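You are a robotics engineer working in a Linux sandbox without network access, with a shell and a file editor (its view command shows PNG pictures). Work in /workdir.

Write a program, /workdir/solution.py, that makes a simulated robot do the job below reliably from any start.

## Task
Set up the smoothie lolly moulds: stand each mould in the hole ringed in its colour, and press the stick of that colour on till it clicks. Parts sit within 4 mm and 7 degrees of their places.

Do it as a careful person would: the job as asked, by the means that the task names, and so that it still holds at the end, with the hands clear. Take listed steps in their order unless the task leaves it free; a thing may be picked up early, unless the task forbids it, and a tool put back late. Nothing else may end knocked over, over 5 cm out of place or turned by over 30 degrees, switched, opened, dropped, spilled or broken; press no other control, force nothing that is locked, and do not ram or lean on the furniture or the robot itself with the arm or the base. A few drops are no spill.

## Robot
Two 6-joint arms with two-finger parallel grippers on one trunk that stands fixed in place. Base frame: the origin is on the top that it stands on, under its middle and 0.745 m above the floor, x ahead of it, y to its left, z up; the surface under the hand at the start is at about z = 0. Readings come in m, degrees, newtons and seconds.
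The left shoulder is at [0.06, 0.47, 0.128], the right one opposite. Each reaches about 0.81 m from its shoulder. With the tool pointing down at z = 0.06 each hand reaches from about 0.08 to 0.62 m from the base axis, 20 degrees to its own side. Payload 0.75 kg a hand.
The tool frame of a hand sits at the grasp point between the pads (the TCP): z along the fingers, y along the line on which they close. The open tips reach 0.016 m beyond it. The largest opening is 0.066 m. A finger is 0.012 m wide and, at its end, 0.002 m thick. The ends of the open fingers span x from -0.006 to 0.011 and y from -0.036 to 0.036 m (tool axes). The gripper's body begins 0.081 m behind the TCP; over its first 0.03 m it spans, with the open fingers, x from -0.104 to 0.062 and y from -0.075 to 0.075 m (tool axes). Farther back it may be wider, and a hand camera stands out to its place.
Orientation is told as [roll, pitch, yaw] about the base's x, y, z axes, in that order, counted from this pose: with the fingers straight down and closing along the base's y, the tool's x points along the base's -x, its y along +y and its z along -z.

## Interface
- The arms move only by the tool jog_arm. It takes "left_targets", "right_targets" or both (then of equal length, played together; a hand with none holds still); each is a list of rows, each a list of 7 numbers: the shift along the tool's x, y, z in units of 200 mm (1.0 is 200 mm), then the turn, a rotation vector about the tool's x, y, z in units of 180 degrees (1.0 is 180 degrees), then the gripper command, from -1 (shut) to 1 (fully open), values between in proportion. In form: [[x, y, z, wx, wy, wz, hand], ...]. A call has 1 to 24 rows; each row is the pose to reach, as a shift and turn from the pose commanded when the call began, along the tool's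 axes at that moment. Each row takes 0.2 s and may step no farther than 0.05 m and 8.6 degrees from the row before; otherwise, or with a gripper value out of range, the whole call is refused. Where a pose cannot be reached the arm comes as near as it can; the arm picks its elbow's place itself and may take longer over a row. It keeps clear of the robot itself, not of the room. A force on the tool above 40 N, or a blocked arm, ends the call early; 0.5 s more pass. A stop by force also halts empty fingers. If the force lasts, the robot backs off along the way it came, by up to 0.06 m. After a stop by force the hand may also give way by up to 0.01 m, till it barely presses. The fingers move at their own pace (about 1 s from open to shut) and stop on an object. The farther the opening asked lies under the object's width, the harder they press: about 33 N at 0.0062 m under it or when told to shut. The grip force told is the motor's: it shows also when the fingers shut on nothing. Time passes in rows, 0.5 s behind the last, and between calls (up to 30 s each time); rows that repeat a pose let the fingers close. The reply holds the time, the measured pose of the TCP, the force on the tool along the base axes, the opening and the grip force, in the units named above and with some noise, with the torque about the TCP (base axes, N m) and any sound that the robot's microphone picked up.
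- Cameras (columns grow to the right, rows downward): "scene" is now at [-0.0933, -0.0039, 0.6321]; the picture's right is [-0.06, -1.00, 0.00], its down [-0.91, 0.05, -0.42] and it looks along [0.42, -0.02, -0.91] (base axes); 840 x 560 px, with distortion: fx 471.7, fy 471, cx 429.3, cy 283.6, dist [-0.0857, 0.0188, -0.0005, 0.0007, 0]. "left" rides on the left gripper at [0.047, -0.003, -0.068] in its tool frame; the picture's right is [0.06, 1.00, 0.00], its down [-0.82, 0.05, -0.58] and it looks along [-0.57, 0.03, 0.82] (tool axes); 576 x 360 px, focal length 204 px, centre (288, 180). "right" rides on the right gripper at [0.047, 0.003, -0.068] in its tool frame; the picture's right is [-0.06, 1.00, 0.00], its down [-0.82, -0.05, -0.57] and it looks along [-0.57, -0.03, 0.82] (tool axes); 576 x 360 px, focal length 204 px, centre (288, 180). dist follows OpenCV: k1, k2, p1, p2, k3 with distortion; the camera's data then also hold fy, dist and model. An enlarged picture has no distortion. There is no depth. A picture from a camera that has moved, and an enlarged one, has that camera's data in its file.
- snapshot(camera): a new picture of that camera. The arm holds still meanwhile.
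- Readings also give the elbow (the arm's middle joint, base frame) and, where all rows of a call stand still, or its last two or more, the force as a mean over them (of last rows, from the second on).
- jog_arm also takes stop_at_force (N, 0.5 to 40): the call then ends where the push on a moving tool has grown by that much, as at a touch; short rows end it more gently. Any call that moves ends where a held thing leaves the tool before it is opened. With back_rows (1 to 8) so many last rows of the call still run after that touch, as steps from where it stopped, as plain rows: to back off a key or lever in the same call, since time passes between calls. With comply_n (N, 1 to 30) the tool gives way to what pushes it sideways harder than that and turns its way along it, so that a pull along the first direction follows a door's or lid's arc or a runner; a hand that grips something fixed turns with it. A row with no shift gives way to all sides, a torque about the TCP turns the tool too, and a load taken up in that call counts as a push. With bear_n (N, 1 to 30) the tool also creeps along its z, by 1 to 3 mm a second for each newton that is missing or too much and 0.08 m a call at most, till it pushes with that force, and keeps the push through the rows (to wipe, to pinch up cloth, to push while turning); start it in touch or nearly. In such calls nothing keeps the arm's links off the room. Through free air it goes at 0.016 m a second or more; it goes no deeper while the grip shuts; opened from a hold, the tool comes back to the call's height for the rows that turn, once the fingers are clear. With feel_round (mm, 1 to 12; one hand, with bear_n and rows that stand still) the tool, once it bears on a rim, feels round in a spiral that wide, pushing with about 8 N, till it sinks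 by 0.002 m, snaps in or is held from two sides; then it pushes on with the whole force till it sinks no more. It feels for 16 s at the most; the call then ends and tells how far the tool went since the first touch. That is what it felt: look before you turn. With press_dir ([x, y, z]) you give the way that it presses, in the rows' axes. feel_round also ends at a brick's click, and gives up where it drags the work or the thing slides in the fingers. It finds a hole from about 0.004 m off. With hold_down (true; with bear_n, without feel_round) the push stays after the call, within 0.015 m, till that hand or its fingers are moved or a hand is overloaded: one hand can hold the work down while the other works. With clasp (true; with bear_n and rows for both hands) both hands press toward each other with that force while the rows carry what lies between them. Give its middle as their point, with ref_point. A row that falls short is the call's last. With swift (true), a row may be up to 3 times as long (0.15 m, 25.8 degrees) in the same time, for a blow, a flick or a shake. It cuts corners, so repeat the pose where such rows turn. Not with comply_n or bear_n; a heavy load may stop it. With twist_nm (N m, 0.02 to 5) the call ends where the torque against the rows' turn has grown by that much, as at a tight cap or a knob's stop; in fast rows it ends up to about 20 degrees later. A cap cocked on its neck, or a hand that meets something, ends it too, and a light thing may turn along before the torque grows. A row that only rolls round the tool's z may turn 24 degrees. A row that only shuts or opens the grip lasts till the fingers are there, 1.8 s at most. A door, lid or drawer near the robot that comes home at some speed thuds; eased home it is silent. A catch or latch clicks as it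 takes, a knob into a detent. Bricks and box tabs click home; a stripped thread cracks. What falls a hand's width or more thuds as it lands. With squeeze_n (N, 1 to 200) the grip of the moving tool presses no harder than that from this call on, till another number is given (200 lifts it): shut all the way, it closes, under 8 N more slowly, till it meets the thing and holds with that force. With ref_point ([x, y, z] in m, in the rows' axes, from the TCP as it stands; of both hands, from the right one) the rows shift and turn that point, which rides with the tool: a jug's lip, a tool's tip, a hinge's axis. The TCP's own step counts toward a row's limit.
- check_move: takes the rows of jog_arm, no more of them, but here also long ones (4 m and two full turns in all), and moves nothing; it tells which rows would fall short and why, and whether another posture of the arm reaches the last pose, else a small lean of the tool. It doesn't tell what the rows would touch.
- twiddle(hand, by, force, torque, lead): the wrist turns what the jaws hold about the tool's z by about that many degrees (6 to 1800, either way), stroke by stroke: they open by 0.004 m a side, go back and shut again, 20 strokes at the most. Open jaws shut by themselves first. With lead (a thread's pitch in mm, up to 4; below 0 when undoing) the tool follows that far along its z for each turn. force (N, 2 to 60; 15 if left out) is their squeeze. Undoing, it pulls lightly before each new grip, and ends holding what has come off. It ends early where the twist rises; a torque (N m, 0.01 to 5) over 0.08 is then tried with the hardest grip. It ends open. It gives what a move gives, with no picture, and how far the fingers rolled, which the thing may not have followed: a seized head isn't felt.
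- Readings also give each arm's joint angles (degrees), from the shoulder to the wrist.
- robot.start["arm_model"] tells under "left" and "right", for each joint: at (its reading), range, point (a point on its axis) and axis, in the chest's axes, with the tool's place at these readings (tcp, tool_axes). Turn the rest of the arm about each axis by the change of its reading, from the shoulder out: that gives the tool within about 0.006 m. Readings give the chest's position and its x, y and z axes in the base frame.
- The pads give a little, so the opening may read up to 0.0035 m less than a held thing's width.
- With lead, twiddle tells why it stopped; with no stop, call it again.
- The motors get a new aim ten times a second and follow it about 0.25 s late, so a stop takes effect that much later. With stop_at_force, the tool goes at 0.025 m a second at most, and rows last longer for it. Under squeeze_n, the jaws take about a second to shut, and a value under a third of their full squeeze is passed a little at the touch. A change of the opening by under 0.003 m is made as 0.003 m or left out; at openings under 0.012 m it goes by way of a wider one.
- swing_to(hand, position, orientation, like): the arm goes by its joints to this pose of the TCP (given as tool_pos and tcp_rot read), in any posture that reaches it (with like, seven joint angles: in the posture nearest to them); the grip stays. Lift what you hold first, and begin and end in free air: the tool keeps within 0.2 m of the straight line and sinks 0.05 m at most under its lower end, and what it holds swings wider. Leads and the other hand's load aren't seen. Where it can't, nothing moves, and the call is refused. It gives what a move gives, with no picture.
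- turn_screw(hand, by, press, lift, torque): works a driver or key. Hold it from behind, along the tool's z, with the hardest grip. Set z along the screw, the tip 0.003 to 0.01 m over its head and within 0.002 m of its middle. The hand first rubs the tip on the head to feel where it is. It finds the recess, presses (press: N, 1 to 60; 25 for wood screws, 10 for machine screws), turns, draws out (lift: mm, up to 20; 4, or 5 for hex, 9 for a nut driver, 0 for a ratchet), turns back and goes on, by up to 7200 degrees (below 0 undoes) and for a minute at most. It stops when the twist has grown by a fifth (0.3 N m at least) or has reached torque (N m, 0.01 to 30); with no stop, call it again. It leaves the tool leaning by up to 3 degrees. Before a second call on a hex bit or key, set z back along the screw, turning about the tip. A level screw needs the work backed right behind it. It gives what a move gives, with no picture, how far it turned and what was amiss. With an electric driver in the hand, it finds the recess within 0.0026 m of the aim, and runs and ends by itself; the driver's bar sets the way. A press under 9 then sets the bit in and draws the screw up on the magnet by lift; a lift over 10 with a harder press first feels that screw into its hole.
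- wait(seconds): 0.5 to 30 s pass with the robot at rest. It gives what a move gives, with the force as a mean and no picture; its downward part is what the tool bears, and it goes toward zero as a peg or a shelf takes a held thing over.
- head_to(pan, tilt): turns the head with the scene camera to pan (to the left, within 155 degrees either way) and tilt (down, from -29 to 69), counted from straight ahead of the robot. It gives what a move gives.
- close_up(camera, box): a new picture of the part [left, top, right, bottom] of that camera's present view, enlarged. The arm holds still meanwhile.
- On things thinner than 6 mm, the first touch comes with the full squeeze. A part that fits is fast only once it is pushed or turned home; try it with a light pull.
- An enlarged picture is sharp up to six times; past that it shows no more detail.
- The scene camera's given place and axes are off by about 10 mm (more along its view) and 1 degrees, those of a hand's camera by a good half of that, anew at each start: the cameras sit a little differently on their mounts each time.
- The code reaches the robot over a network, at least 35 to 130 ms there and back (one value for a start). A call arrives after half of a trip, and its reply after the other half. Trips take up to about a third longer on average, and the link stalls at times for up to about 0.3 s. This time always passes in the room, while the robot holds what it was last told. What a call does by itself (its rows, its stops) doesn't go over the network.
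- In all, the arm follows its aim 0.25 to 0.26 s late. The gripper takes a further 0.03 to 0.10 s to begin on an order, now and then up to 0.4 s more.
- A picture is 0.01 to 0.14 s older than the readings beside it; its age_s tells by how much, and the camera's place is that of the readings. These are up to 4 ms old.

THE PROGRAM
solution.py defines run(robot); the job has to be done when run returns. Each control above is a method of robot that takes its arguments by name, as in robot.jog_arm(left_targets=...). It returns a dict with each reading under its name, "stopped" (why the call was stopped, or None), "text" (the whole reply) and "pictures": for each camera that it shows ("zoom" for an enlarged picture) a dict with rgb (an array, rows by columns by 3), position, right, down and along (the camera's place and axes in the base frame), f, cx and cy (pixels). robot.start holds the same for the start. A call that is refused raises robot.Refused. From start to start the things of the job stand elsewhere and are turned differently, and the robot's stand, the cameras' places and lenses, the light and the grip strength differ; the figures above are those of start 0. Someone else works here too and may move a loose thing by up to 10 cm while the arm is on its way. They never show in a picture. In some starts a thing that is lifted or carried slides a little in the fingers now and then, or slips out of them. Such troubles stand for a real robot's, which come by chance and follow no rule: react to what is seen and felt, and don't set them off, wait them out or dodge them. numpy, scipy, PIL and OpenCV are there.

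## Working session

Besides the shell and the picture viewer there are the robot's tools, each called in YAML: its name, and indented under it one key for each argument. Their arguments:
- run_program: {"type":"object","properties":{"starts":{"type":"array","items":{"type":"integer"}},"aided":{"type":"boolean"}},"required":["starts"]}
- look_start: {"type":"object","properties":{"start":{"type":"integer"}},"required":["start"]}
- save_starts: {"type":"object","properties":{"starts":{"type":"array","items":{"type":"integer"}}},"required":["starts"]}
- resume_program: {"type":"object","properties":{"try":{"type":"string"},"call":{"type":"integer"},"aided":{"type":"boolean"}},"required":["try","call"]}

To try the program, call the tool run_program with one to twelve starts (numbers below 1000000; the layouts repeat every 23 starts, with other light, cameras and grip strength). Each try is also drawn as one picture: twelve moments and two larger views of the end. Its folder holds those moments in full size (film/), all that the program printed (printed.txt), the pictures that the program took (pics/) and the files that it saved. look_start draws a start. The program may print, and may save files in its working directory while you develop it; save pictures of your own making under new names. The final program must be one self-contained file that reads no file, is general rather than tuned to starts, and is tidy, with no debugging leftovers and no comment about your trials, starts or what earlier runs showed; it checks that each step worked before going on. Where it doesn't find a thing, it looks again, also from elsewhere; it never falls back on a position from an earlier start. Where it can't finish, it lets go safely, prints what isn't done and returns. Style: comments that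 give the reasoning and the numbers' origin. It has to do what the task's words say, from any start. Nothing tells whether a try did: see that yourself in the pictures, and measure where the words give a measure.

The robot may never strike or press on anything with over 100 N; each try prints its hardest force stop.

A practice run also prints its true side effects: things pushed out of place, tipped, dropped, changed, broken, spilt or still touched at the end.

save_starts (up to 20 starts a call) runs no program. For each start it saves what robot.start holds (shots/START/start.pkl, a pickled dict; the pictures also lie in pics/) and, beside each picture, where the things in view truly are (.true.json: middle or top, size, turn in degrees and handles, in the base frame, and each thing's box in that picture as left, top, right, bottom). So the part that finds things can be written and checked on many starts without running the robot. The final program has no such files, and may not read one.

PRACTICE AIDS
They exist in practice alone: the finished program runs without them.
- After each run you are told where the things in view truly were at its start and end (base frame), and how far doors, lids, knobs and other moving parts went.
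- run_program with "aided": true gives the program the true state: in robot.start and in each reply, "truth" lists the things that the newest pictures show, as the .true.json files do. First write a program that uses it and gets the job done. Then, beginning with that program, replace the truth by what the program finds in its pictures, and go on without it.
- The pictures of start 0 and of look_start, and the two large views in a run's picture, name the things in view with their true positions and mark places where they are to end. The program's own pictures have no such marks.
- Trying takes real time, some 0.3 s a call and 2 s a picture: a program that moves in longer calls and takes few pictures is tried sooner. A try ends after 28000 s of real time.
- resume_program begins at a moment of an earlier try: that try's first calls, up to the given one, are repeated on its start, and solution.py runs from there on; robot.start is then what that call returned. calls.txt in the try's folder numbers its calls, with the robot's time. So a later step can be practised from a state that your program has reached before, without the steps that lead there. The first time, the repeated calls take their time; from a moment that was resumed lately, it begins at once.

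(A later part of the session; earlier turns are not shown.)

resume_program:
  try: "036_start5025"
  call: 71

```text
start 5025: the program ran to its end; ended at 131 s after 5 calls; force stops 0; side effects: lo mould purple is still touched; picture: runs/037_start5025/film.png
truly, at the start (base frame, m): red lolly mould middle [0.383, -0.113, 0.055], turned 6.0 degrees; orange lolly mould middle [0.124, 0.108, 0.043], turned -115.0 degrees; yellow lolly mould middle [0.311, 0.072, 0.055], turned -121.0 degrees; green lolly mould middle [0.415, 0.176, 0.055], turned 171.0 degrees; blue lolly mould middle [0.199, 0.046, 0.055], turned 95.0 degrees; purple lolly mould middle [0.331, 0.174, 0.055], turned -69.0 degrees; red lolly stick middle [0.296, -0.385, 0.076], turned -102.0 degrees; orange lolly stick middle [0.371, -0.385, 0.076], turned -79.0 degrees; yellow lolly stick middle [0.221, -0.305, 0.076], turned -86.0 degrees; green lolly stick middle [0.221, -0.385, 0.076], turned -93.0 degrees; blue lolly stick middle [0.296, -0.305, 0.076], turned -100.0 degrees; purple lolly stick middle [0.371, -0.305, 0.076], turned -77.0 degrees; lolly stand middle [0.276, -0.13, 0.037], turned -90.0 degrees; grey drying board middle [0.296, -0.13, 0.039], turned -90.0 degrees; lolly leaflet middle [0.565, -0.089, 0.133], turned -89.0 degrees; green towel middle [0.361, -0.668, 0.021], its own corners [[0.402, -0.756, 0.001], [0.326, -0.755, 0.004], [0.271, -0.726, 0.003], [0.399, -0.592, 0.002]], 21% lying open
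truly, at the end (base frame, m): red lolly mould middle [0.383, -0.113, 0.055], turned 6.0 degrees; orange lolly mould middle [0.124, 0.108, 0.043], turned -115.0 degrees; yellow lolly mould middle [0.311, 0.072, 0.055], turned -121.0 degrees; green lolly mould middle [0.415, 0.176, 0.055], turned 171.0 degrees; blue lolly mould middle [0.199, 0.046, 0.055], turned 95.0 degrees; purple lolly mould middle [0.31, -0.196, 0.073], turned -3.0 degrees; red lolly stick middle [0.296, -0.385, 0.076], turned -102.0 degrees; orange lolly stick middle [0.371, -0.385, 0.076], turned -79.0 degrees; yellow lolly stick middle [0.221, -0.305, 0.076], turned -86.0 degrees; green lolly stick middle [0.221, -0.385, 0.076], turned -93.0 degrees; blue lolly stick middle [0.296, -0.305, 0.076], turned -100.0 degrees; purple lolly stick middle [0.371, -0.305, 0.076], turned -77.0 degrees; grey drying board middle [0.296, -0.13, 0.039], turned -90.0 degrees; lolly stand middle [0.276, -0.13, 0.037], turned -90.0 degrees; lolly leaflet middle [0.565, -0.089, 0.133], turned -89.0 degrees; green towel middle [0.361, -0.668, 0.021], its own corners [[0.402, -0.756, 0.001], [0.326, -0.755, 0.004], [0.271, -0.726, 0.003], [0.399, -0.592, 0.002]], 21% lying open
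clock: 129.2
left_tool_pos: [0.3105, -0.2048, 0.1165]
left_tcp_rot: [-3.0, -46.2, -71.0]
left_wrist_force: [2.6, -5.7, 2.4]
left_torque: [0.23, 0.04, 0.01]
left_width: 0.0357
left_finger_force: 15.3
left_joint angles: [68.2, 53.4, 0.0, 37.4, 7.3, 43.4, -7.3]
left_elbow: [0.162, 0.2132, 0.2589]
right_tool_pos: [0.2858, -0.5008, 0.2725]
right_tcp_rot: [-2.5, -1.4, 0.7]
right_wrist_force: [1.1, 0.3, 0.0]
right_torque: [-0.01, -0.07, 0.01]
right_width: 0.066
right_finger_force: 0.1
right_joint angles: [-5.7, -25.3, 0.0, 106.2, -2.3, 97.4, -6.8]
right_elbow: [-0.014, -0.4631, 0.4249]
left joints allow a turn about the tool's z of: [160.0, -180.0]
chest position: [-0.0, -0.0001, 0.1279]
chest axes: [[1.0, 0.0, 0.0], [0.0, 1.0, 0.0], [0.0, 0.0, 1.0]]
head pan, tilt: [-16.9, 55.0]
clock: 131.1
left_tool_pos: [0.3104, -0.2048, 0.1161]
left_tcp_rot: [-3.1, -46.2, -71.0]
left_wrist_force: [1.9, -4.0, 1.8]
left_mean force: [2.25, -5.24, 1.96]
left_torque: [0.15, 0.06, 0.01]
left_width: 0.0357
left_finger_force: 15.5
left_joint angles: [68.2, 53.4, 0.0, 37.5, 7.3, 43.4, -7.3]
left_elbow: [0.162, 0.2132, 0.2589]
right_tool_pos: [0.2858, -0.5008, 0.2725]
right_tcp_rot: [-2.5, -1.4, 0.7]
right_wrist_force: [1.8, -0.1, -0.3]
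right_mean force: [1.57, 0.23, -0.25]
right_torque: [0.01, -0.03, 0.0]
right_width: 0.066
right_finger_force: 0.0
right_joint angles: [-5.7, -25.3, 0.0, 106.2, -2.3, 97.4, -6.8]
right_elbow: [-0.014, -0.4631, 0.4249]
chest position: [-0.0, -0.0001, 0.1279]
chest axes: [[1.0, 0.0, 0.0], [0.0, 1.0, 0.0], [0.0, 0.0, 1.0]]
head pan, tilt: [-16.9, 55.0]
```

```bash
cd /workdir && cp dev/final_v9.py solution.py && md5sum solution.py && ls -t runs | head -3
```

```text
800aa32bee50b360a1a29cc60bcb575f  solution.py
037_start5025
036_start5030
036_start5032
```

View /workdir/runs/037_start5025/film.png

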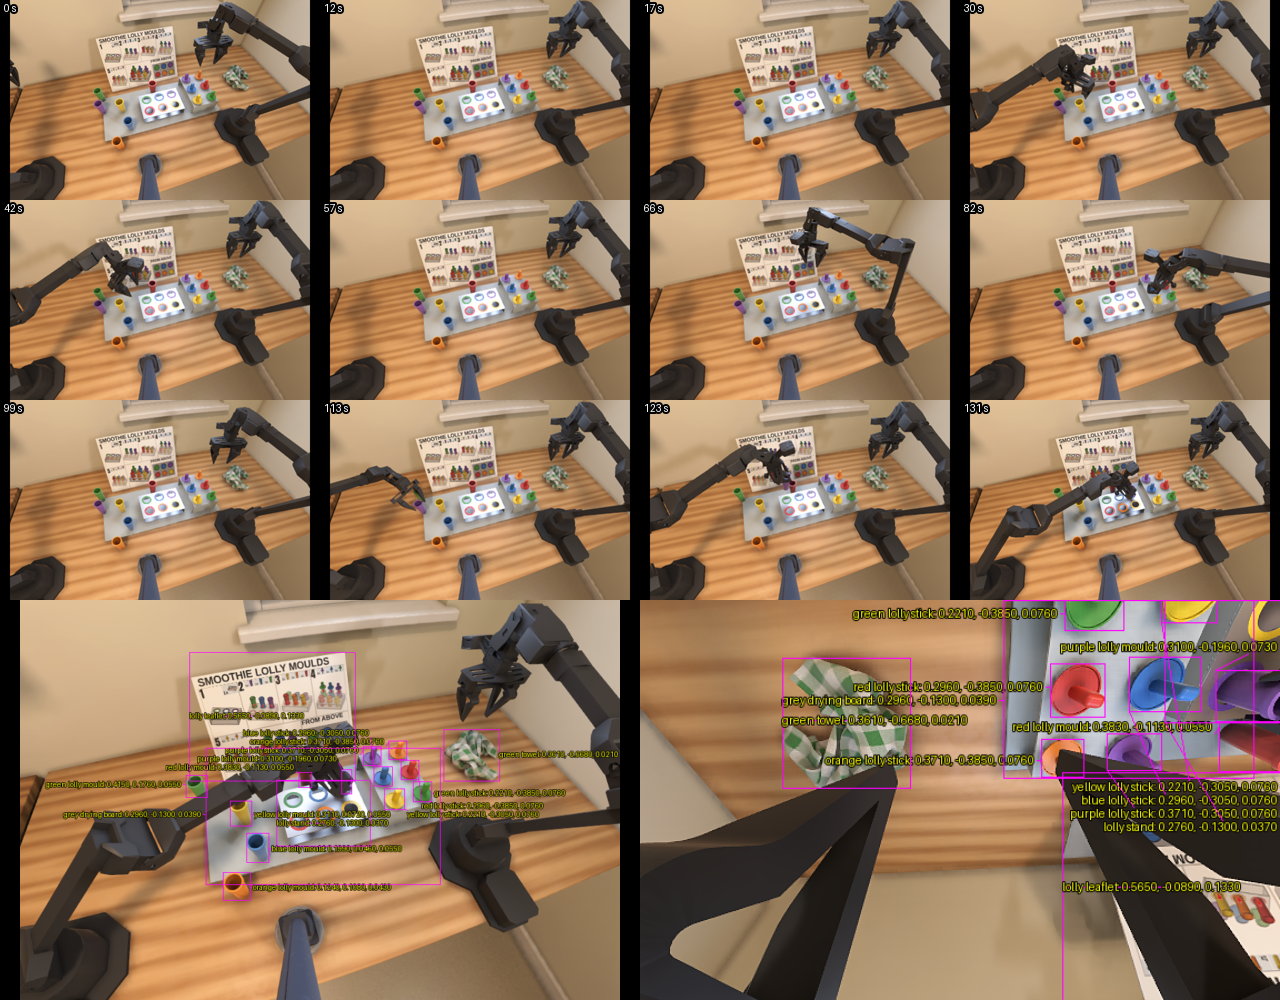

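```bash
cd /workdir && ls runs/037_start5025/pics; cat runs/037_start5025/pics/*left.json
```

```text
090_left.json
090_left.png
091_scene.json
091_scene.png
092_right.json
092_right.png
093_zoom.json
093_zoom.png
{"position": [0.2842, -0.1272, 0.1296], "right": [0.9416, 0.3274, -0.0792], "down": [0.1241, -0.1187, 0.9851], "along": [0.3131, -0.9374, -0.1524], "f": 204.3, "cx": 288.0, "cy": 180.0, "age_s": 0.022}
```

```bash
cd /workdir && md5sum solution.py && grep -n -i -E "open\(|pickle|imwrite|imread|truth|dbg|debug|start [0-9]|trial|TODO" solution.py; sed -n 1,45p solution.py
```

```text
800aa32bee50b360a1a29cc60bcb575f  solution.py
"""Sets up the smoothie lolly moulds: each mould into the hole ringed in its colour, then its stick on till it clicks.

There is no depth picture, and neither the cameras' places nor the arms' readings are as exact as the task's 4 mm. So:

1. The head's camera finds the stand. Its six rings, level and on a known grid, fix the frame that all poses are in.
2. Moulds and sticks, standing or lying, are found by fitting their known outlines to enlarged pictures.
3. Each hand looks at the rings from several postures, which shows how far its arm's readings are off.
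4. Each part is taken by the arm and the grasp that have the most room. Before it goes in, part and goal are measured
   in one picture from the hand. A stick is pressed, ever harder, till the microphone hears it snap.
5. A step whose check fails frees the hands and starts a new round with a fresh look. The last round checks the work.

Lengths are in metres, angles in degrees and forces in newtons, unless said otherwise.
"""

import collections
import itertools
import math
import re

import cv2
import numpy as np
from scipy.optimize import least_squares, linear_sum_assignment
from scipy.spatial.transform import Rotation


# --------------------------------------------------------------------------
# Poses are 4 x 4 matrices; a_b takes coordinates in frame b to frame a.
# --------------------------------------------------------------------------

UP = np.array([0.0, 0.0, 1.0])


def frame(rot=None, pos=(0.0, 0.0, 0.0)):
    pose = np.eye(4)
    if rot is not None:
        pose[:3, :3] = rot
    pose[:3, 3] = pos
    return pose


def inverse(pose):
    return frame(pose[:3, :3].T, -pose[:3, :3].T @ pose[:3, 3])


def squared(pose):
```

run_program:
  starts: [6000,6001,6002,6003,6004,6005,6006,6007,6008,6009,6010,6011]

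```text
start 6000: the program ran to its end; ended at 558 s after 405 calls; force stops 0; side effects: none; picture: runs/038_start6000/film.png
truly, at the start (base frame, m): red lolly mould middle [0.341, 0.078, 0.055], turned -169.0 degrees; orange lolly mould middle [0.105, 0.352, 0.043], turned 88.0 degrees; yellow lolly mould middle [0.348, -0.02, 0.055], turned 136.0 degrees; green lolly mould middle [0.382, 0.353, 0.043], turned -57.0 degrees; blue lolly mould middle [0.19, 0.191, 0.055], turned -123.0 degrees; purple lolly mould middle [0.36, 0.25, 0.055], turned -118.0 degrees; red lolly stick middle [0.246, -0.235, 0.076], turned -102.0 degrees; orange lolly stick middle [0.321, -0.235, 0.076], turned -79.0 degrees; yellow lolly stick middle [0.171, -0.155, 0.076], turned -86.0 degrees; green lolly stick middle [0.171, -0.235, 0.076], turned -93.0 degrees; blue lolly stick middle [0.246, -0.155, 0.076], turned -100.0 degrees; purple lolly stick middle [0.321, -0.155, 0.076], turned -77.0 degrees; green towel middle [0.311, -0.518, 0.021], its own corners [[0.351, -0.607, 0.001], [0.276, -0.605, 0.004], [0.221, -0.576, 0.003], [0.349, -0.442, 0.002]], 21% lying open; lolly stand middle [0.226, 0.02, 0.037], turned -90.0 degrees; grey drying board middle [0.246, 0.02, 0.039], turned -90.0 degrees; lolly leaflet middle [0.504, -0.059, 0.133], turned -91.0 degrees
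truly, at the end (base frame, m): red lolly mould middle [0.192, 0.088, 0.061], turned 118.0 degrees; orange lolly mould middle [0.193, 0.02, 0.061], turned -177.0 degrees; yellow lolly mould middle [0.192, -0.048, 0.061], turned -144.0 degrees; green lolly mould middle [0.261, 0.089, 0.061], turned -108.0 degrees; blue lolly mould middle [0.261, 0.021, 0.061], turned -125.0 degrees; purple lolly mould middle [0.26, -0.047, 0.061], turned -176.0 degrees; red lolly stick middle [0.192, 0.088, 0.097], turned -91.0 degrees; orange lolly stick middle [0.193, 0.02, 0.097], turned -90.0 degrees; yellow lolly stick middle [0.192, -0.048, 0.097], turned -90.0 degrees; green lolly stick middle [0.261, 0.089, 0.097], turned -90.0 degrees; blue lolly stick middle [0.261, 0.021, 0.097], turned -90.0 degrees; purple lolly stick middle [0.26, -0.047, 0.097], turned -90.0 degrees; green towel middle [0.311, -0.518, 0.021], its own corners [[0.351, -0.607, 0.001], [0.276, -0.605, 0.004], [0.221, -0.576, 0.003], [0.349, -0.442, 0.002]], 21% lying open
All six moulds stand in their holes, their sticks clicked on.

start 6001: the program ran to its end; ended at 555 s after 378 calls; force stops 0; side effects: none; picture: runs/038_start6001/film.png
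truly, at the start (base frame, m): red lolly mould middle [0.367, 0.154, 0.055], turned -130.0 degrees; orange lolly mould middle [0.073, 0.248, 0.043], turned 123.0 degrees; yellow lolly mould middle [0.275, 0.16, 0.055], turned -117.0 degrees; green lolly mould middle [0.263, 0.232, 0.055], turned -107.0 degrees; blue lolly mould middle [0.154, 0.131, 0.055], turned 47.0 degrees; purple lolly mould middle [0.376, 0.301, 0.043], turned -159.0 degrees; red lolly stick middle [0.246, -0.285, 0.076], turned -102.0 degrees; orange lolly stick middle [0.321, -0.285, 0.076], turned -79.0 degrees; yellow lolly stick middle [0.171, -0.205, 0.076], turned -86.0 degrees; green lolly stick middle [0.171, -0.285, 0.076], turned -93.0 degrees; blue lolly stick middle [0.246, -0.205, 0.076], turned -100.0 degrees; purple lolly stick middle [0.321, -0.205, 0.076], turned -77.0 degrees; lolly leaflet middle [0.518, -0.004, 0.133], turned -87.0 degrees; lolly stand middle [0.226, -0.03, 0.037], turned -90.0 degrees; grey drying board middle [0.246, -0.03, 0.039], turned -90.0 degrees; green towel middle [0.311, -0.568, 0.021], its own corners [[0.352, -0.656, 0.001], [0.276, -0.655, 0.004], [0.221, -0.626, 0.003], [0.349, -0.492, 0.002]], 21% lying open
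truly, at the end (base frame, m): red lolly mould middle [0.192, 0.039, 0.061], turned 136.0 degrees; orange lolly mould middle [0.192, -0.029, 0.061], turned 127.0 degrees; yellow lolly mould middle [0.192, -0.097, 0.061], turned 169.0 degrees; green lolly mould middle [0.26, 0.038, 0.061], turned -120.0 degrees; blue lolly mould middle [0.26, -0.03, 0.061], turned 103.0 degrees; purple lolly mould middle [0.261, -0.099, 0.061], turned 136.0 degrees; red lolly stick middle [0.192, 0.039, 0.097], turned -90.0 degrees; orange lolly stick middle [0.192, -0.029, 0.097], turned -91.0 degrees; yellow lolly stick middle [0.192, -0.097, 0.097], turned -90.0 degrees; green lolly stick middle [0.26, 0.038, 0.097], turned -90.0 degrees; blue lolly stick middle [0.26, -0.03, 0.097], turned -91.0 degrees; purple lolly stick middle [0.261, -0.099, 0.097], turned -90.0 degrees; green towel middle [0.311, -0.568, 0.021], its own corners [[0.352, -0.656, 0.001], [0.276, -0.655, 0.004], [0.221, -0.626, 0.003], [0.349, -0.492, 0.002]], 21% lying open
All six moulds stand in their holes, their sticks clicked on.

start 6002: the program ran to its end; ended at 632 s after 408 calls; force stops 0; side effects: none; picture: runs/038_start6002/film.png
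truly, at the start (base frame, m): red lolly mould middle [0.299, 0.149, 0.055], turned 127.0 degrees; orange lolly mould middle [0.184, 0.204, 0.055], turned 115.0 degrees; yellow lolly mould middle [0.339, 0.065, 0.055], turned 36.0 degrees; green lolly mould middle [0.344, 0.35, 0.018], turned 15.0 degrees; blue lolly mould middle [0.048, 0.17, 0.018], turned -100.0 degrees; purple lolly mould middle [0.295, 0.304, 0.043], turned -150.0 degrees; red lolly stick middle [0.246, -0.285, 0.076], turned -102.0 degrees; orange lolly stick middle [0.321, -0.285, 0.076], turned -79.0 degrees; yellow lolly stick middle [0.171, -0.205, 0.076], turned -86.0 degrees; green lolly stick middle [0.171, -0.285, 0.076], turned -93.0 degrees; blue lolly stick middle [0.246, -0.205, 0.076], turned -100.0 degrees; purple lolly stick middle [0.321, -0.205, 0.076], turned -77.0 degrees; lolly leaflet middle [0.499, 0.009, 0.133], turned -88.0 degrees; lolly stand middle [0.226, -0.03, 0.037], turned -90.0 degrees; grey drying board middle [0.246, -0.03, 0.039], turned -90.0 degrees
truly, at the end (base frame, m): red lolly mould middle [0.193, 0.038, 0.061], turned 38.0 degrees; orange lolly mould middle [0.192, -0.03, 0.061], turned 29.0 degrees; yellow lolly mould middle [0.192, -0.098, 0.061], turned 62.0 degrees; green lolly mould middle [0.261, 0.039, 0.061], turned 121.0 degrees; blue lolly mould middle [0.259, -0.029, 0.061], turned -135.0 degrees; purple lolly mould middle [0.26, -0.098, 0.061], turned 146.0 degrees; red lolly stick middle [0.193, 0.038, 0.097], turned -91.0 degrees; orange lolly stick middle [0.192, -0.03, 0.097], turned -90.0 degrees; yellow lolly stick middle [0.192, -0.098, 0.097], turned -91.0 degrees; green lolly stick middle [0.261, 0.039, 0.097], turned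 -90.0 degrees; blue lolly stick middle [0.259, -0.029, 0.097], turned -90.0 degrees; purple lolly stick middle [0.26, -0.098, 0.097], turned -90.0 degrees; green towel middle [0.311, -0.568, 0.021], its own corners [[0.351, -0.657, 0.001], [0.276, -0.655, 0.004], [0.221, -0.626, 0.003], [0.349, -0.492, 0.002]], 21% lying open
All six moulds stand in their holes, their sticks clicked on.

start 6003: the program ran to its end; ended at 565 s after 426 calls; force stops 0; side effects: none; picture: runs/038_start6003/film.png
truly, at the start (base frame, m): red lolly mould middle [0.281, 0.194, 0.055], turned 123.0 degrees; orange lolly mould middle [0.097, 0.244, 0.043], turned -5.0 degrees; yellow lolly mould middle [0.34, -0.022, 0.055], turned -28.0 degrees; green lolly mould middle [0.402, 0.276, 0.043], turned 3.0 degrees; blue lolly mould middle [0.199, 0.234, 0.055], turned 123.0 degrees; purple lolly mould middle [0.288, 0.347, 0.043], turned -69.0 degrees; red lolly stick middle [0.246, -0.235, 0.076], turned -102.0 degrees; orange lolly stick middle [0.321, -0.235, 0.076], turned -79.0 degrees; yellow lolly stick middle [0.171, -0.155, 0.076], turned -86.0 degrees; green lolly stick middle [0.171, -0.235, 0.076], turned -93.0 degrees; blue lolly stick middle [0.246, -0.155, 0.076], turned -100.0 degrees; purple lolly stick middle [0.321, -0.155, 0.076], turned -77.0 degrees; lolly stand middle [0.226, 0.02, 0.037], turned -90.0 degrees; grey drying board middle [0.246, 0.02, 0.039], turned -90.0 degrees; lolly leaflet middle [0.514, -0.007, 0.133], turned -90.0 degrees; green towel middle [0.311, -0.518, 0.021], its own corners [[0.352, -0.606, 0.001], [0.276, -0.605, 0.004], [0.221, -0.576, 0.003], [0.349, -0.442, 0.002]], 21% lying open
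truly, at the end (base frame, m): red lolly mould middle [0.193, 0.089, 0.061], turned 81.0 degrees; orange lolly mould middle [0.193, 0.021, 0.061], turned 12.0 degrees; yellow lolly mould middle [0.192, -0.048, 0.061], turned 38.0 degrees; green lolly mould middle [0.259, 0.088, 0.061], turned -39.0 degrees; blue lolly mould middle [0.26, 0.021, 0.061], turned 121.0 degrees; purple lolly mould middle [0.26, -0.047, 0.061], turned -124.0 degrees; red lolly stick middle [0.193, 0.089, 0.097], turned -91.0 degrees; orange lolly stick middle [0.193, 0.021, 0.097], turned -90.0 degrees; yellow lolly stick middle [0.192, -0.048, 0.097], turned -90.0 degrees; green lolly stick middle [0.259, 0.088, 0.097], turned -90.0 degrees; blue lolly stick middle [0.26, 0.021, 0.097], turned -91.0 degrees; purple lolly stick middle [0.26, -0.047, 0.097], turned -91.0 degrees; green towel middle [0.311, -0.518, 0.021], its own corners [[0.352, -0.606, 0.001], [0.276, -0.605, 0.004], [0.221, -0.576, 0.003], [0.349, -0.442, 0.002]], 21% lying open
All six moulds stand in their holes, their sticks clicked on.

start 6004: the program ran to its end; ended at 559 s after 433 calls; force stops 0; side effects: none; picture: runs/038_start6004/film.png
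truly, at the start (base frame, m): red lolly mould middle [0.341, 0.072, 0.055], turned 156.0 degrees; orange lolly mould middle [0.074, 0.295, 0.043], turned -117.0 degrees; yellow lolly mould middle [0.355, 0.205, 0.055], turned -44.0 degrees; green lolly mould middle [0.302, 0.36, 0.055], turned -170.0 degrees; blue lolly mould middle [0.15, 0.256, 0.055], turned 35.0 degrees; purple lolly mould middle [0.384, 0.397, 0.043], turned -105.0 degrees; red lolly stick middle [0.246, -0.185, 0.076], turned -102.0 degrees; orange lolly stick middle [0.321, -0.185, 0.076], turned -79.0 degrees; yellow lolly stick middle [0.171, -0.105, 0.076], turned -86.0 degrees; green lolly stick middle [0.171, -0.185, 0.076], turned -93.0 degrees; blue lolly stick middle [0.246, -0.105, 0.076], turned -100.0 degrees; purple lolly stick middle [0.321, -0.105, 0.076], turned -77.0 degrees; lolly stand middle [0.226, 0.07, 0.037], turned -90.0 degrees; lolly leaflet middle [0.513, 0.125, 0.133], turned -93.0 degrees; grey drying board middle [0.246, 0.07, 0.039], turned -90.0 degrees
truly, at the end (base frame, m): red lolly mould middle [0.193, 0.138, 0.061], turned 165.0 degrees; orange lolly mould middle [0.192, 0.07, 0.061], turned -22.0 degrees; yellow lolly mould middle [0.193, 0.003, 0.061], turned -136.0 degrees; green lolly mould middle [0.261, 0.139, 0.061], turned 165.0 degrees; blue lolly mould middle [0.261, 0.071, 0.061], turned 35.0 degrees; purple lolly mould middle [0.261, 0.003, 0.061], turned -161.0 degrees; red lolly stick middle [0.193, 0.138, 0.097], turned -89.0 degrees; orange lolly stick middle [0.192, 0.07, 0.097], turned -90.0 degrees; yellow lolly stick middle [0.193, 0.003, 0.097], turned -90.0 degrees; green lolly stick middle [0.261, 0.139, 0.097], turned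 -90.0 degrees; blue lolly stick middle [0.261, 0.071, 0.097], turned -90.0 degrees; purple lolly stick middle [0.261, 0.003, 0.097], turned -90.0 degrees; green towel middle [0.311, -0.468, 0.021], its own corners [[0.352, -0.556, 0.001], [0.276, -0.555, 0.004], [0.221, -0.526, 0.003], [0.349, -0.392, 0.002]], 21% lying open
All six moulds stand in their holes, their sticks clicked on.

start 6005: the program ran to its end; ended at 636 s after 462 calls; force stops 0; side effects: none; picture: runs/038_start6005/film.png
truly, at the start (base frame, m): red lolly mould middle [0.363, 0.202, 0.055], turned -7.0 degrees; orange lolly mould middle [0.091, 0.256, 0.043], turned -131.0 degrees; yellow lolly mould middle [0.246, 0.2, 0.055], turned -90.0 degrees; green lolly mould middle [0.347, 0.361, 0.043], turned -93.0 degrees; blue lolly mould middle [0.168, 0.2, 0.055], turned -90.0 degrees; purple lolly mould middle [0.273, 0.389, 0.018], turned 168.0 degrees; red lolly stick middle [0.246, -0.235, 0.076], turned -102.0 degrees; orange lolly stick middle [0.321, -0.235, 0.076], turned -79.0 degrees; yellow lolly stick middle [0.171, -0.155, 0.076], turned -86.0 degrees; green lolly stick middle [0.171, -0.235, 0.076], turned -93.0 degrees; blue lolly stick middle [0.246, -0.155, 0.076], turned -100.0 degrees; purple lolly stick middle [0.321, -0.155, 0.076], turned -77.0 degrees; grey drying board middle [0.246, 0.02, 0.039], turned -90.0 degrees; lolly stand middle [0.226, 0.02, 0.037], turned -90.0 degrees; lolly leaflet middle [0.516, 0.018, 0.133], turned -86.0 degrees; green towel middle [0.311, -0.518, 0.021], its own corners [[0.351, -0.607, 0.001], [0.276, -0.605, 0.004], [0.221, -0.576, 0.003], [0.349, -0.442, 0.002]], 21% lying open
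truly, at the end (base frame, m): red lolly mould middle [0.192, 0.088, 0.061], turned -108.0 degrees; orange lolly mould middle [0.192, 0.021, 0.061], turned -112.0 degrees; yellow lolly mould middle [0.193, -0.047, 0.061], turned -165.0 degrees; green lolly mould middle [0.26, 0.089, 0.061], turned -136.0 degrees; blue lolly mould middle [0.261, 0.021, 0.061], turned -88.0 degrees; purple lolly mould middle [0.26, -0.048, 0.061], turned -90.0 degrees; red lolly stick middle [0.192, 0.088, 0.097], turned -89.0 degrees; orange lolly stick middle [0.192, 0.021, 0.097], turned -90.0 degrees; yellow lolly stick middle [0.193, -0.047, 0.097], turned -91.0 degrees; green lolly stick middle [0.26, 0.089, 0.097], turned -90.0 degrees; blue lolly stick middle [0.261, 0.021, 0.097], turned -90.0 degrees; purple lolly stick middle [0.26, -0.048, 0.097], turned -90.0 degrees; green towel middle [0.311, -0.518, 0.021], its own corners [[0.351, -0.607, 0.001], [0.276, -0.605, 0.004], [0.221, -0.576, 0.003], [0.349, -0.442, 0.002]], 21% lying open
All six moulds stand in their holes, their sticks clicked on.

start 6006: the program ran to its end; ended at 584 s after 495 calls; force stops 0; side effects: none; picture: runs/038_start6006/film.png
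truly, at the start (base frame, m): red lolly mould middle [0.337, 0.023, 0.055], turned 110.0 degrees; orange lolly mould middle [0.152, 0.326, 0.055], turned -119.0 degrees; yellow lolly mould middle [0.232, 0.169, 0.055], turned 78.0 degrees; green lolly mould middle [0.276, 0.3, 0.055], turned -173.0 degrees; blue lolly mould middle [0.135, 0.206, 0.055], turned 118.0 degrees; purple lolly mould middle [0.322, 0.37, 0.043], turned -171.0 degrees; red lolly stick middle [0.246, -0.235, 0.076], turned -102.0 degrees; orange lolly stick middle [0.321, -0.235, 0.076], turned -79.0 degrees; yellow lolly stick middle [0.171, -0.155, 0.076], turned -86.0 degrees; green lolly stick middle [0.171, -0.235, 0.076], turned -93.0 degrees; blue lolly stick middle [0.246, -0.155, 0.076], turned -100.0 degrees; purple lolly stick middle [0.321, -0.155, 0.076], turned -77.0 degrees; lolly stand middle [0.226, 0.02, 0.037], turned -90.0 degrees; grey drying board middle [0.246, 0.02, 0.039], turned -90.0 degrees; lolly leaflet middle [0.497, 0.079, 0.133], turned -89.0 degrees; green towel middle [0.311, -0.518, 0.021], its own corners [[0.351, -0.607, 0.001], [0.276, -0.605, 0.004], [0.221, -0.576, 0.003], [0.349, -0.442, 0.002]], 21% lying open
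truly, at the end (base frame, m): red lolly mould middle [0.191, 0.088, 0.061], turned 72.0 degrees; orange lolly mould middle [0.193, 0.021, 0.061], turned 168.0 degrees; yellow lolly mould middle [0.192, -0.048, 0.061], turned -2.0 degrees; green lolly mould middle [0.261, 0.089, 0.061], turned 166.0 degrees; blue lolly mould middle [0.26, 0.021, 0.061], turned 164.0 degrees; purple lolly mould middle [0.261, -0.048, 0.061], turned 128.0 degrees; red lolly stick middle [0.191, 0.088, 0.097], turned -90.0 degrees; orange lolly stick middle [0.193, 0.021, 0.097], turned -91.0 degrees; yellow lolly stick middle [0.192, -0.048, 0.097], turned -90.0 degrees; green lolly stick middle [0.261, 0.089, 0.097], turned -90.0 degrees; blue lolly stick middle [0.26, 0.021, 0.097], turned -90.0 degrees; purple lolly stick middle [0.261, -0.048, 0.097], turned -90.0 degrees; green towel middle [0.311, -0.518, 0.021], its own corners [[0.351, -0.607, 0.001], [0.276, -0.605, 0.004], [0.221, -0.576, 0.003], [0.349, -0.442, 0.002]], 21% lying open
All six moulds stand in their holes, their sticks clicked on.

start 6007: the program ran to its end; ended at 632 s after 457 calls; force stops 0; side effects: none; picture: runs/038_start6007/film.png
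truly, at the start (base frame, m): red lolly mould middle [0.338, 0.117, 0.055], turned -146.0 degrees; orange lolly mould middle [0.207, 0.332, 0.018], turned 16.0 degrees; yellow lolly mould middle [0.253, 0.117, 0.055], turned -115.0 degrees; green lolly mould middle [0.339, 0.322, 0.043], turned -153.0 degrees; blue lolly mould middle [0.13, 0.14, 0.055], turned 44.0 degrees; purple lolly mould middle [0.366, 0.23, 0.055], turned -44.0 degrees; red lolly stick middle [0.246, -0.285, 0.076], turned -102.0 degrees; orange lolly stick middle [0.321, -0.285, 0.076], turned -79.0 degrees; yellow lolly stick middle [0.171, -0.205, 0.076], turned -86.0 degrees; green lolly stick middle [0.171, -0.285, 0.076], turned -93.0 degrees; blue lolly stick middle [0.246, -0.205, 0.076], turned -100.0 degrees; purple lolly stick middle [0.321, -0.205, 0.076], turned -77.0 degrees; lolly leaflet middle [0.492, -0.088, 0.133], turned -90.0 degrees; lolly stand middle [0.226, -0.03, 0.037], turned -90.0 degrees; grey drying board middle [0.246, -0.03, 0.039], turned -90.0 degrees; green towel middle [0.311, -0.568, 0.021], its own corners [[0.351, -0.657, 0.001], [0.276, -0.655, 0.004], [0.221, -0.626, 0.003], [0.349, -0.492, 0.002]], 21% lying open
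truly, at the end (base frame, m): red lolly mould middle [0.192, 0.039, 0.061], turned 122.0 degrees; orange lolly mould middle [0.192, -0.03, 0.061], turned -179.0 degrees; yellow lolly mould middle [0.192, -0.098, 0.061], turned -123.0 degrees; green lolly mould middle [0.261, 0.039, 0.061], turned 163.0 degrees; blue lolly mould middle [0.26, -0.03, 0.061], turned 81.0 degrees; purple lolly mould middle [0.26, -0.097, 0.061], turned -86.0 degrees; red lolly stick middle [0.192, 0.039, 0.097], turned -90.0 degrees; orange lolly stick middle [0.192, -0.03, 0.097], turned -90.0 degrees; yellow lolly stick middle [0.192, -0.098, 0.097], turned -90.0 degrees; green lolly stick middle [0.261, 0.039, 0.097], turned -90.0 degrees; blue lolly stick middle [0.26, -0.03, 0.097], turned -90.0 degrees; purple lolly stick middle [0.26, -0.097, 0.097], turned -90.0 degrees; green towel middle [0.311, -0.568, 0.021], its own corners [[0.351, -0.657, 0.001], [0.276, -0.655, 0.004], [0.221, -0.626, 0.003], [0.349, -0.492, 0.002]], 21% lying open
All six moulds stand in their holes, their sticks clicked on.

start 6008: the program ran to its end; ended at 521 s after 427 calls; force stops 0; side effects: none; picture: runs/038_start6008/film.png
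truly, at the start (base frame, m): red lolly mould middle [0.325, 0.217, 0.055], turned -93.0 degrees; orange lolly mould middle [0.122, 0.264, 0.055], turned -67.0 degrees; yellow lolly mould middle [0.257, 0.168, 0.055], turned -155.0 degrees; green lolly mould middle [0.359, 0.297, 0.055], turned -89.0 degrees; blue lolly mould middle [0.168, 0.2, 0.055], turned -90.0 degrees; purple lolly mould middle [0.287, 0.287, 0.055], turned 151.0 degrees; red lolly stick middle [0.246, -0.235, 0.076], turned -102.0 degrees; orange lolly stick middle [0.321, -0.235, 0.076], turned -79.0 degrees; yellow lolly stick middle [0.171, -0.155, 0.076], turned -86.0 degrees; green lolly stick middle [0.171, -0.235, 0.076], turned -93.0 degrees; blue lolly stick middle [0.246, -0.155, 0.076], turned -100.0 degrees; purple lolly stick middle [0.321, -0.155, 0.076], turned -77.0 degrees; lolly leaflet middle [0.497, 0.009, 0.133], turned -91.0 degrees; lolly stand middle [0.226, 0.02, 0.037], turned -90.0 degrees; grey drying board middle [0.246, 0.02, 0.039], turned -90.0 degrees
truly, at the end (base frame, m): red lolly mould middle [0.192, 0.088, 0.061], turned -94.0 degrees; orange lolly mould middle [0.193, 0.021, 0.061], turned -111.0 degrees; yellow lolly mould middle [0.192, -0.047, 0.061], turned 111.0 degrees; green lolly mould middle [0.261, 0.089, 0.061], turned -120.0 degrees; blue lolly mould middle [0.26, 0.021, 0.061], turned -93.0 degrees; purple lolly mould middle [0.26, -0.047, 0.061], turned 122.0 degrees; red lolly stick middle [0.192, 0.088, 0.097], turned -91.0 degrees; orange lolly stick middle [0.193, 0.021, 0.097], turned -91.0 degrees; yellow lolly stick middle [0.192, -0.047, 0.097], turned -90.0 degrees; green lolly stick middle [0.261, 0.089, 0.097], turned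 -91.0 degrees; blue lolly stick middle [0.26, 0.021, 0.097], turned -90.0 degrees; purple lolly stick middle [0.26, -0.047, 0.097], turned -90.0 degrees; green towel middle [0.311, -0.518, 0.021], its own corners [[0.351, -0.607, 0.001], [0.276, -0.605, 0.004], [0.221, -0.576, 0.003], [0.349, -0.442, 0.002]], 21% lying open
All six moulds stand in their holes, their sticks clicked on.

start 6009: the program ran to its end; ended at 568 s after 426 calls; force stops 0; side effects: none; picture: runs/038_start6009/film.png
truly, at the start (base frame, m): red lolly mould middle [0.332, -0.046, 0.055], turned -175.0 degrees; orange lolly mould middle [0.082, 0.283, 0.043], turned 75.0 degrees; yellow lolly mould middle [0.246, 0.2, 0.055], turned -90.0 degrees; green lolly mould middle [0.391, 0.348, 0.043], turned -94.0 degrees; blue lolly mould middle [0.183, 0.227, 0.055], turned -93.0 degrees; purple lolly mould middle [0.392, 0.278, 0.043], turned -162.0 degrees; red lolly stick middle [0.246, -0.235, 0.076], turned -102.0 degrees; orange lolly stick middle [0.321, -0.235, 0.076], turned -79.0 degrees; yellow lolly stick middle [0.171, -0.155, 0.076], turned -86.0 degrees; green lolly stick middle [0.171, -0.235, 0.076], turned -93.0 degrees; blue lolly stick middle [0.246, -0.155, 0.076], turned -100.0 degrees; purple lolly stick middle [0.321, -0.155, 0.076], turned -77.0 degrees; lolly stand middle [0.226, 0.02, 0.037], turned -90.0 degrees; lolly leaflet middle [0.518, -0.05, 0.133], turned -94.0 degrees; grey drying board middle [0.246, 0.02, 0.039], turned -90.0 degrees; green towel middle [0.311, -0.518, 0.021], its own corners [[0.351, -0.607, 0.001], [0.276, -0.605, 0.004], [0.221, -0.576, 0.003], [0.349, -0.442, 0.002]], 21% lying open
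truly, at the end (base frame, m): red lolly mould middle [0.193, 0.089, 0.061], turned 139.0 degrees; orange lolly mould middle [0.191, 0.021, 0.061], turned 108.0 degrees; yellow lolly mould middle [0.192, -0.047, 0.061], turned 178.0 degrees; green lolly mould middle [0.261, 0.089, 0.061], turned -137.0 degrees; blue lolly mould middle [0.26, 0.021, 0.061], turned -94.0 degrees; purple lolly mould middle [0.26, -0.047, 0.061], turned 154.0 degrees; red lolly stick middle [0.193, 0.089, 0.097], turned -91.0 degrees; orange lolly stick middle [0.191, 0.021, 0.097], turned -91.0 degrees; yellow lolly stick middle [0.192, -0.047, 0.097], turned -91.0 degrees; green lolly stick middle [0.261, 0.089, 0.097], turned -90.0 degrees; blue lolly stick middle [0.26, 0.021, 0.097], turned -90.0 degrees; purple lolly stick middle [0.26, -0.047, 0.097], turned -90.0 degrees; green towel middle [0.311, -0.518, 0.021], its own corners [[0.351, -0.607, 0.001], [0.276, -0.605, 0.004], [0.221, -0.576, 0.003], [0.349, -0.442, 0.002]], 21% lying open
All six moulds stand in their holes, their sticks clicked on.

start 6010: the program ran to its end; ended at 588 s after 430 calls; force stops 0; side effects: none; picture: runs/038_start6010/film.png
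truly, at the start (base frame, m): red lolly mould middle [0.347, 0.183, 0.055], turned 158.0 degrees; orange lolly mould middle [0.196, 0.381, 0.018], turned 5.0 degrees; yellow lolly mould middle [0.262, 0.173, 0.055], turned -92.0 degrees; green lolly mould middle [0.355, 0.352, 0.043], turned 156.0 degrees; blue lolly mould middle [0.121, 0.184, 0.055], turned 130.0 degrees; purple lolly mould middle [0.273, 0.379, 0.043], turned -112.0 degrees; red lolly stick middle [0.246, -0.235, 0.076], turned -102.0 degrees; orange lolly stick middle [0.321, -0.235, 0.076], turned -79.0 degrees; yellow lolly stick middle [0.171, -0.155, 0.076], turned -86.0 degrees; green lolly stick middle [0.171, -0.235, 0.076], turned -93.0 degrees; blue lolly stick middle [0.246, -0.155, 0.076], turned -100.0 degrees; purple lolly stick middle [0.321, -0.155, 0.076], turned -77.0 degrees; lolly leaflet middle [0.511, -0.072, 0.133], turned -93.0 degrees; lolly stand middle [0.226, 0.02, 0.037], turned -90.0 degrees; grey drying board middle [0.246, 0.02, 0.039], turned -90.0 degrees
truly, at the end (base frame, m): red lolly mould middle [0.193, 0.089, 0.061], turned 69.0 degrees; orange lolly mould middle [0.192, 0.021, 0.061], turned -105.0 degrees; yellow lolly mould middle [0.193, -0.047, 0.061], turned 170.0 degrees; green lolly mould middle [0.261, 0.089, 0.061], turned 113.0 degrees; blue lolly mould middle [0.26, 0.02, 0.061], turned 169.0 degrees; purple lolly mould middle [0.261, -0.047, 0.061], turned -172.0 degrees; red lolly stick middle [0.193, 0.089, 0.097], turned -90.0 degrees; orange lolly stick middle [0.192, 0.021, 0.097], turned -90.0 degrees; yellow lolly stick middle [0.193, -0.047, 0.097], turned -91.0 degrees; green lolly stick middle [0.261, 0.089, 0.097], turned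 -91.0 degrees; blue lolly stick middle [0.26, 0.02, 0.097], turned -90.0 degrees; purple lolly stick middle [0.261, -0.047, 0.097], turned -90.0 degrees; green towel middle [0.311, -0.518, 0.021], its own corners [[0.352, -0.606, 0.001], [0.276, -0.605, 0.004], [0.221, -0.576, 0.003], [0.349, -0.442, 0.002]], 21% lying open
All six moulds stand in their holes, their sticks clicked on.

start 6011: the program ran to its end; ended at 627 s after 446 calls; force stops 0; side effects: none; picture: runs/038_start6011/film.png
truly, at the start (base frame, m): red lolly mould middle [0.384, 0.173, 0.055], turned -168.0 degrees; orange lolly mould middle [0.128, 0.316, 0.043], turned 71.0 degrees; yellow lolly mould middle [0.296, 0.25, 0.055], turned -90.0 degrees; green lolly mould middle [0.323, 0.426, 0.018], turned 10.0 degrees; blue lolly mould middle [0.218, 0.25, 0.055], turned -90.0 degrees; purple lolly mould middle [0.443, 0.361, 0.043], turned -92.0 degrees; red lolly stick middle [0.296, -0.185, 0.076], turned -102.0 degrees; orange lolly stick middle [0.371, -0.185, 0.076], turned -79.0 degrees; yellow lolly stick middle [0.221, -0.105, 0.076], turned -86.0 degrees; green lolly stick middle [0.221, -0.185, 0.076], turned -93.0 degrees; blue lolly stick middle [0.296, -0.105, 0.076], turned -100.0 degrees; purple lolly stick middle [0.371, -0.105, 0.076], turned -77.0 degrees; lolly stand middle [0.276, 0.07, 0.037], turned -90.0 degrees; grey drying board middle [0.296, 0.07, 0.039], turned -90.0 degrees; lolly leaflet middle [0.56, 0.012, 0.133], turned -90.0 degrees; green towel middle [0.361, -0.468, 0.021], its own corners [[0.401, -0.557, 0.001], [0.326, -0.555, 0.004], [0.271, -0.526, 0.003], [0.399, -0.392, 0.002]], 21% lying open
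truly, at the end (base frame, m): red lolly mould middle [0.243, 0.138, 0.061], turned -167.0 degrees; orange lolly mould middle [0.243, 0.07, 0.061], turned 86.0 degrees; yellow lolly mould middle [0.243, 0.003, 0.061], turned -134.0 degrees; green lolly mould middle [0.31, 0.139, 0.061], turned -166.0 degrees; blue lolly mould middle [0.31, 0.07, 0.061], turned -93.0 degrees; purple lolly mould middle [0.31, 0.003, 0.061], turned -135.0 degrees; red lolly stick middle [0.243, 0.138, 0.097], turned -90.0 degrees; orange lolly stick middle [0.243, 0.07, 0.097], turned -90.0 degrees; yellow lolly stick middle [0.243, 0.003, 0.097], turned -90.0 degrees; green lolly stick middle [0.31, 0.139, 0.097], turned -91.0 degrees; blue lolly stick middle [0.31, 0.07, 0.097], turned -91.0 degrees; purple lolly stick middle [0.31, 0.003, 0.097], turned -90.0 degrees; green towel middle [0.361, -0.468, 0.021], its own corners [[0.401, -0.557, 0.001], [0.326, -0.555, 0.004], [0.271, -0.526, 0.003], [0.399, -0.392, 0.002]], 21% lying open
All six moulds stand in their holes, their sticks clicked on.
```

View /workdir/runs/038_start6011/film.png

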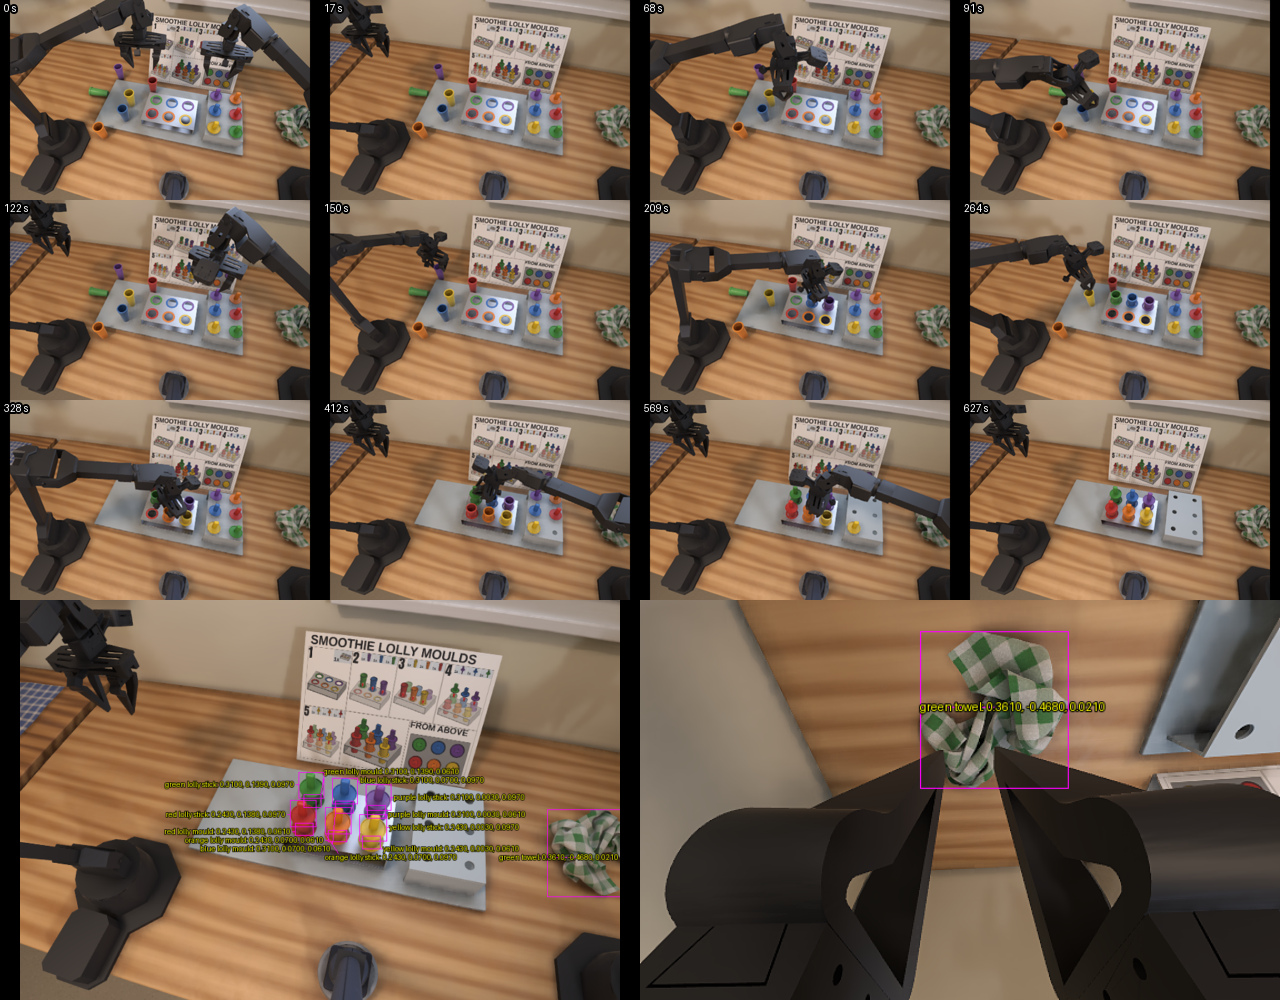

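```bash
cd /workdir && md5sum solution.py runs/038_start6011/solution.py && for d in runs/035_* runs/036_* runs/038_*; do n=$(wc -l < $d/printed.txt); [ $n -gt 1 ] && echo $d && cat $d/printed.txt; done; cat runs/035_*/printed.txt runs/036_*/printed.txt runs/038_*/printed.txt | sort | uniq -c
```

```text
800aa32bee50b360a1a29cc60bcb575f  solution.py
800aa32bee50b360a1a29cc60bcb575f  runs/038_start6011/solution.py
runs/036_start5025
the left arm fell short of its aim
All six moulds stand in their holes, their sticks clicked on.
runs/036_start5030
the orange mould cannot be set down there as it sits in the fingers
there is no place to put the orange mould down
All six moulds stand in their holes, their sticks clicked on.
     35 All six moulds stand in their holes, their sticks clicked on.
      1 the left arm fell short of its aim
      1 the orange mould cannot be set down there as it sits in the fingers
      1 there is no place to put the orange mould down
```

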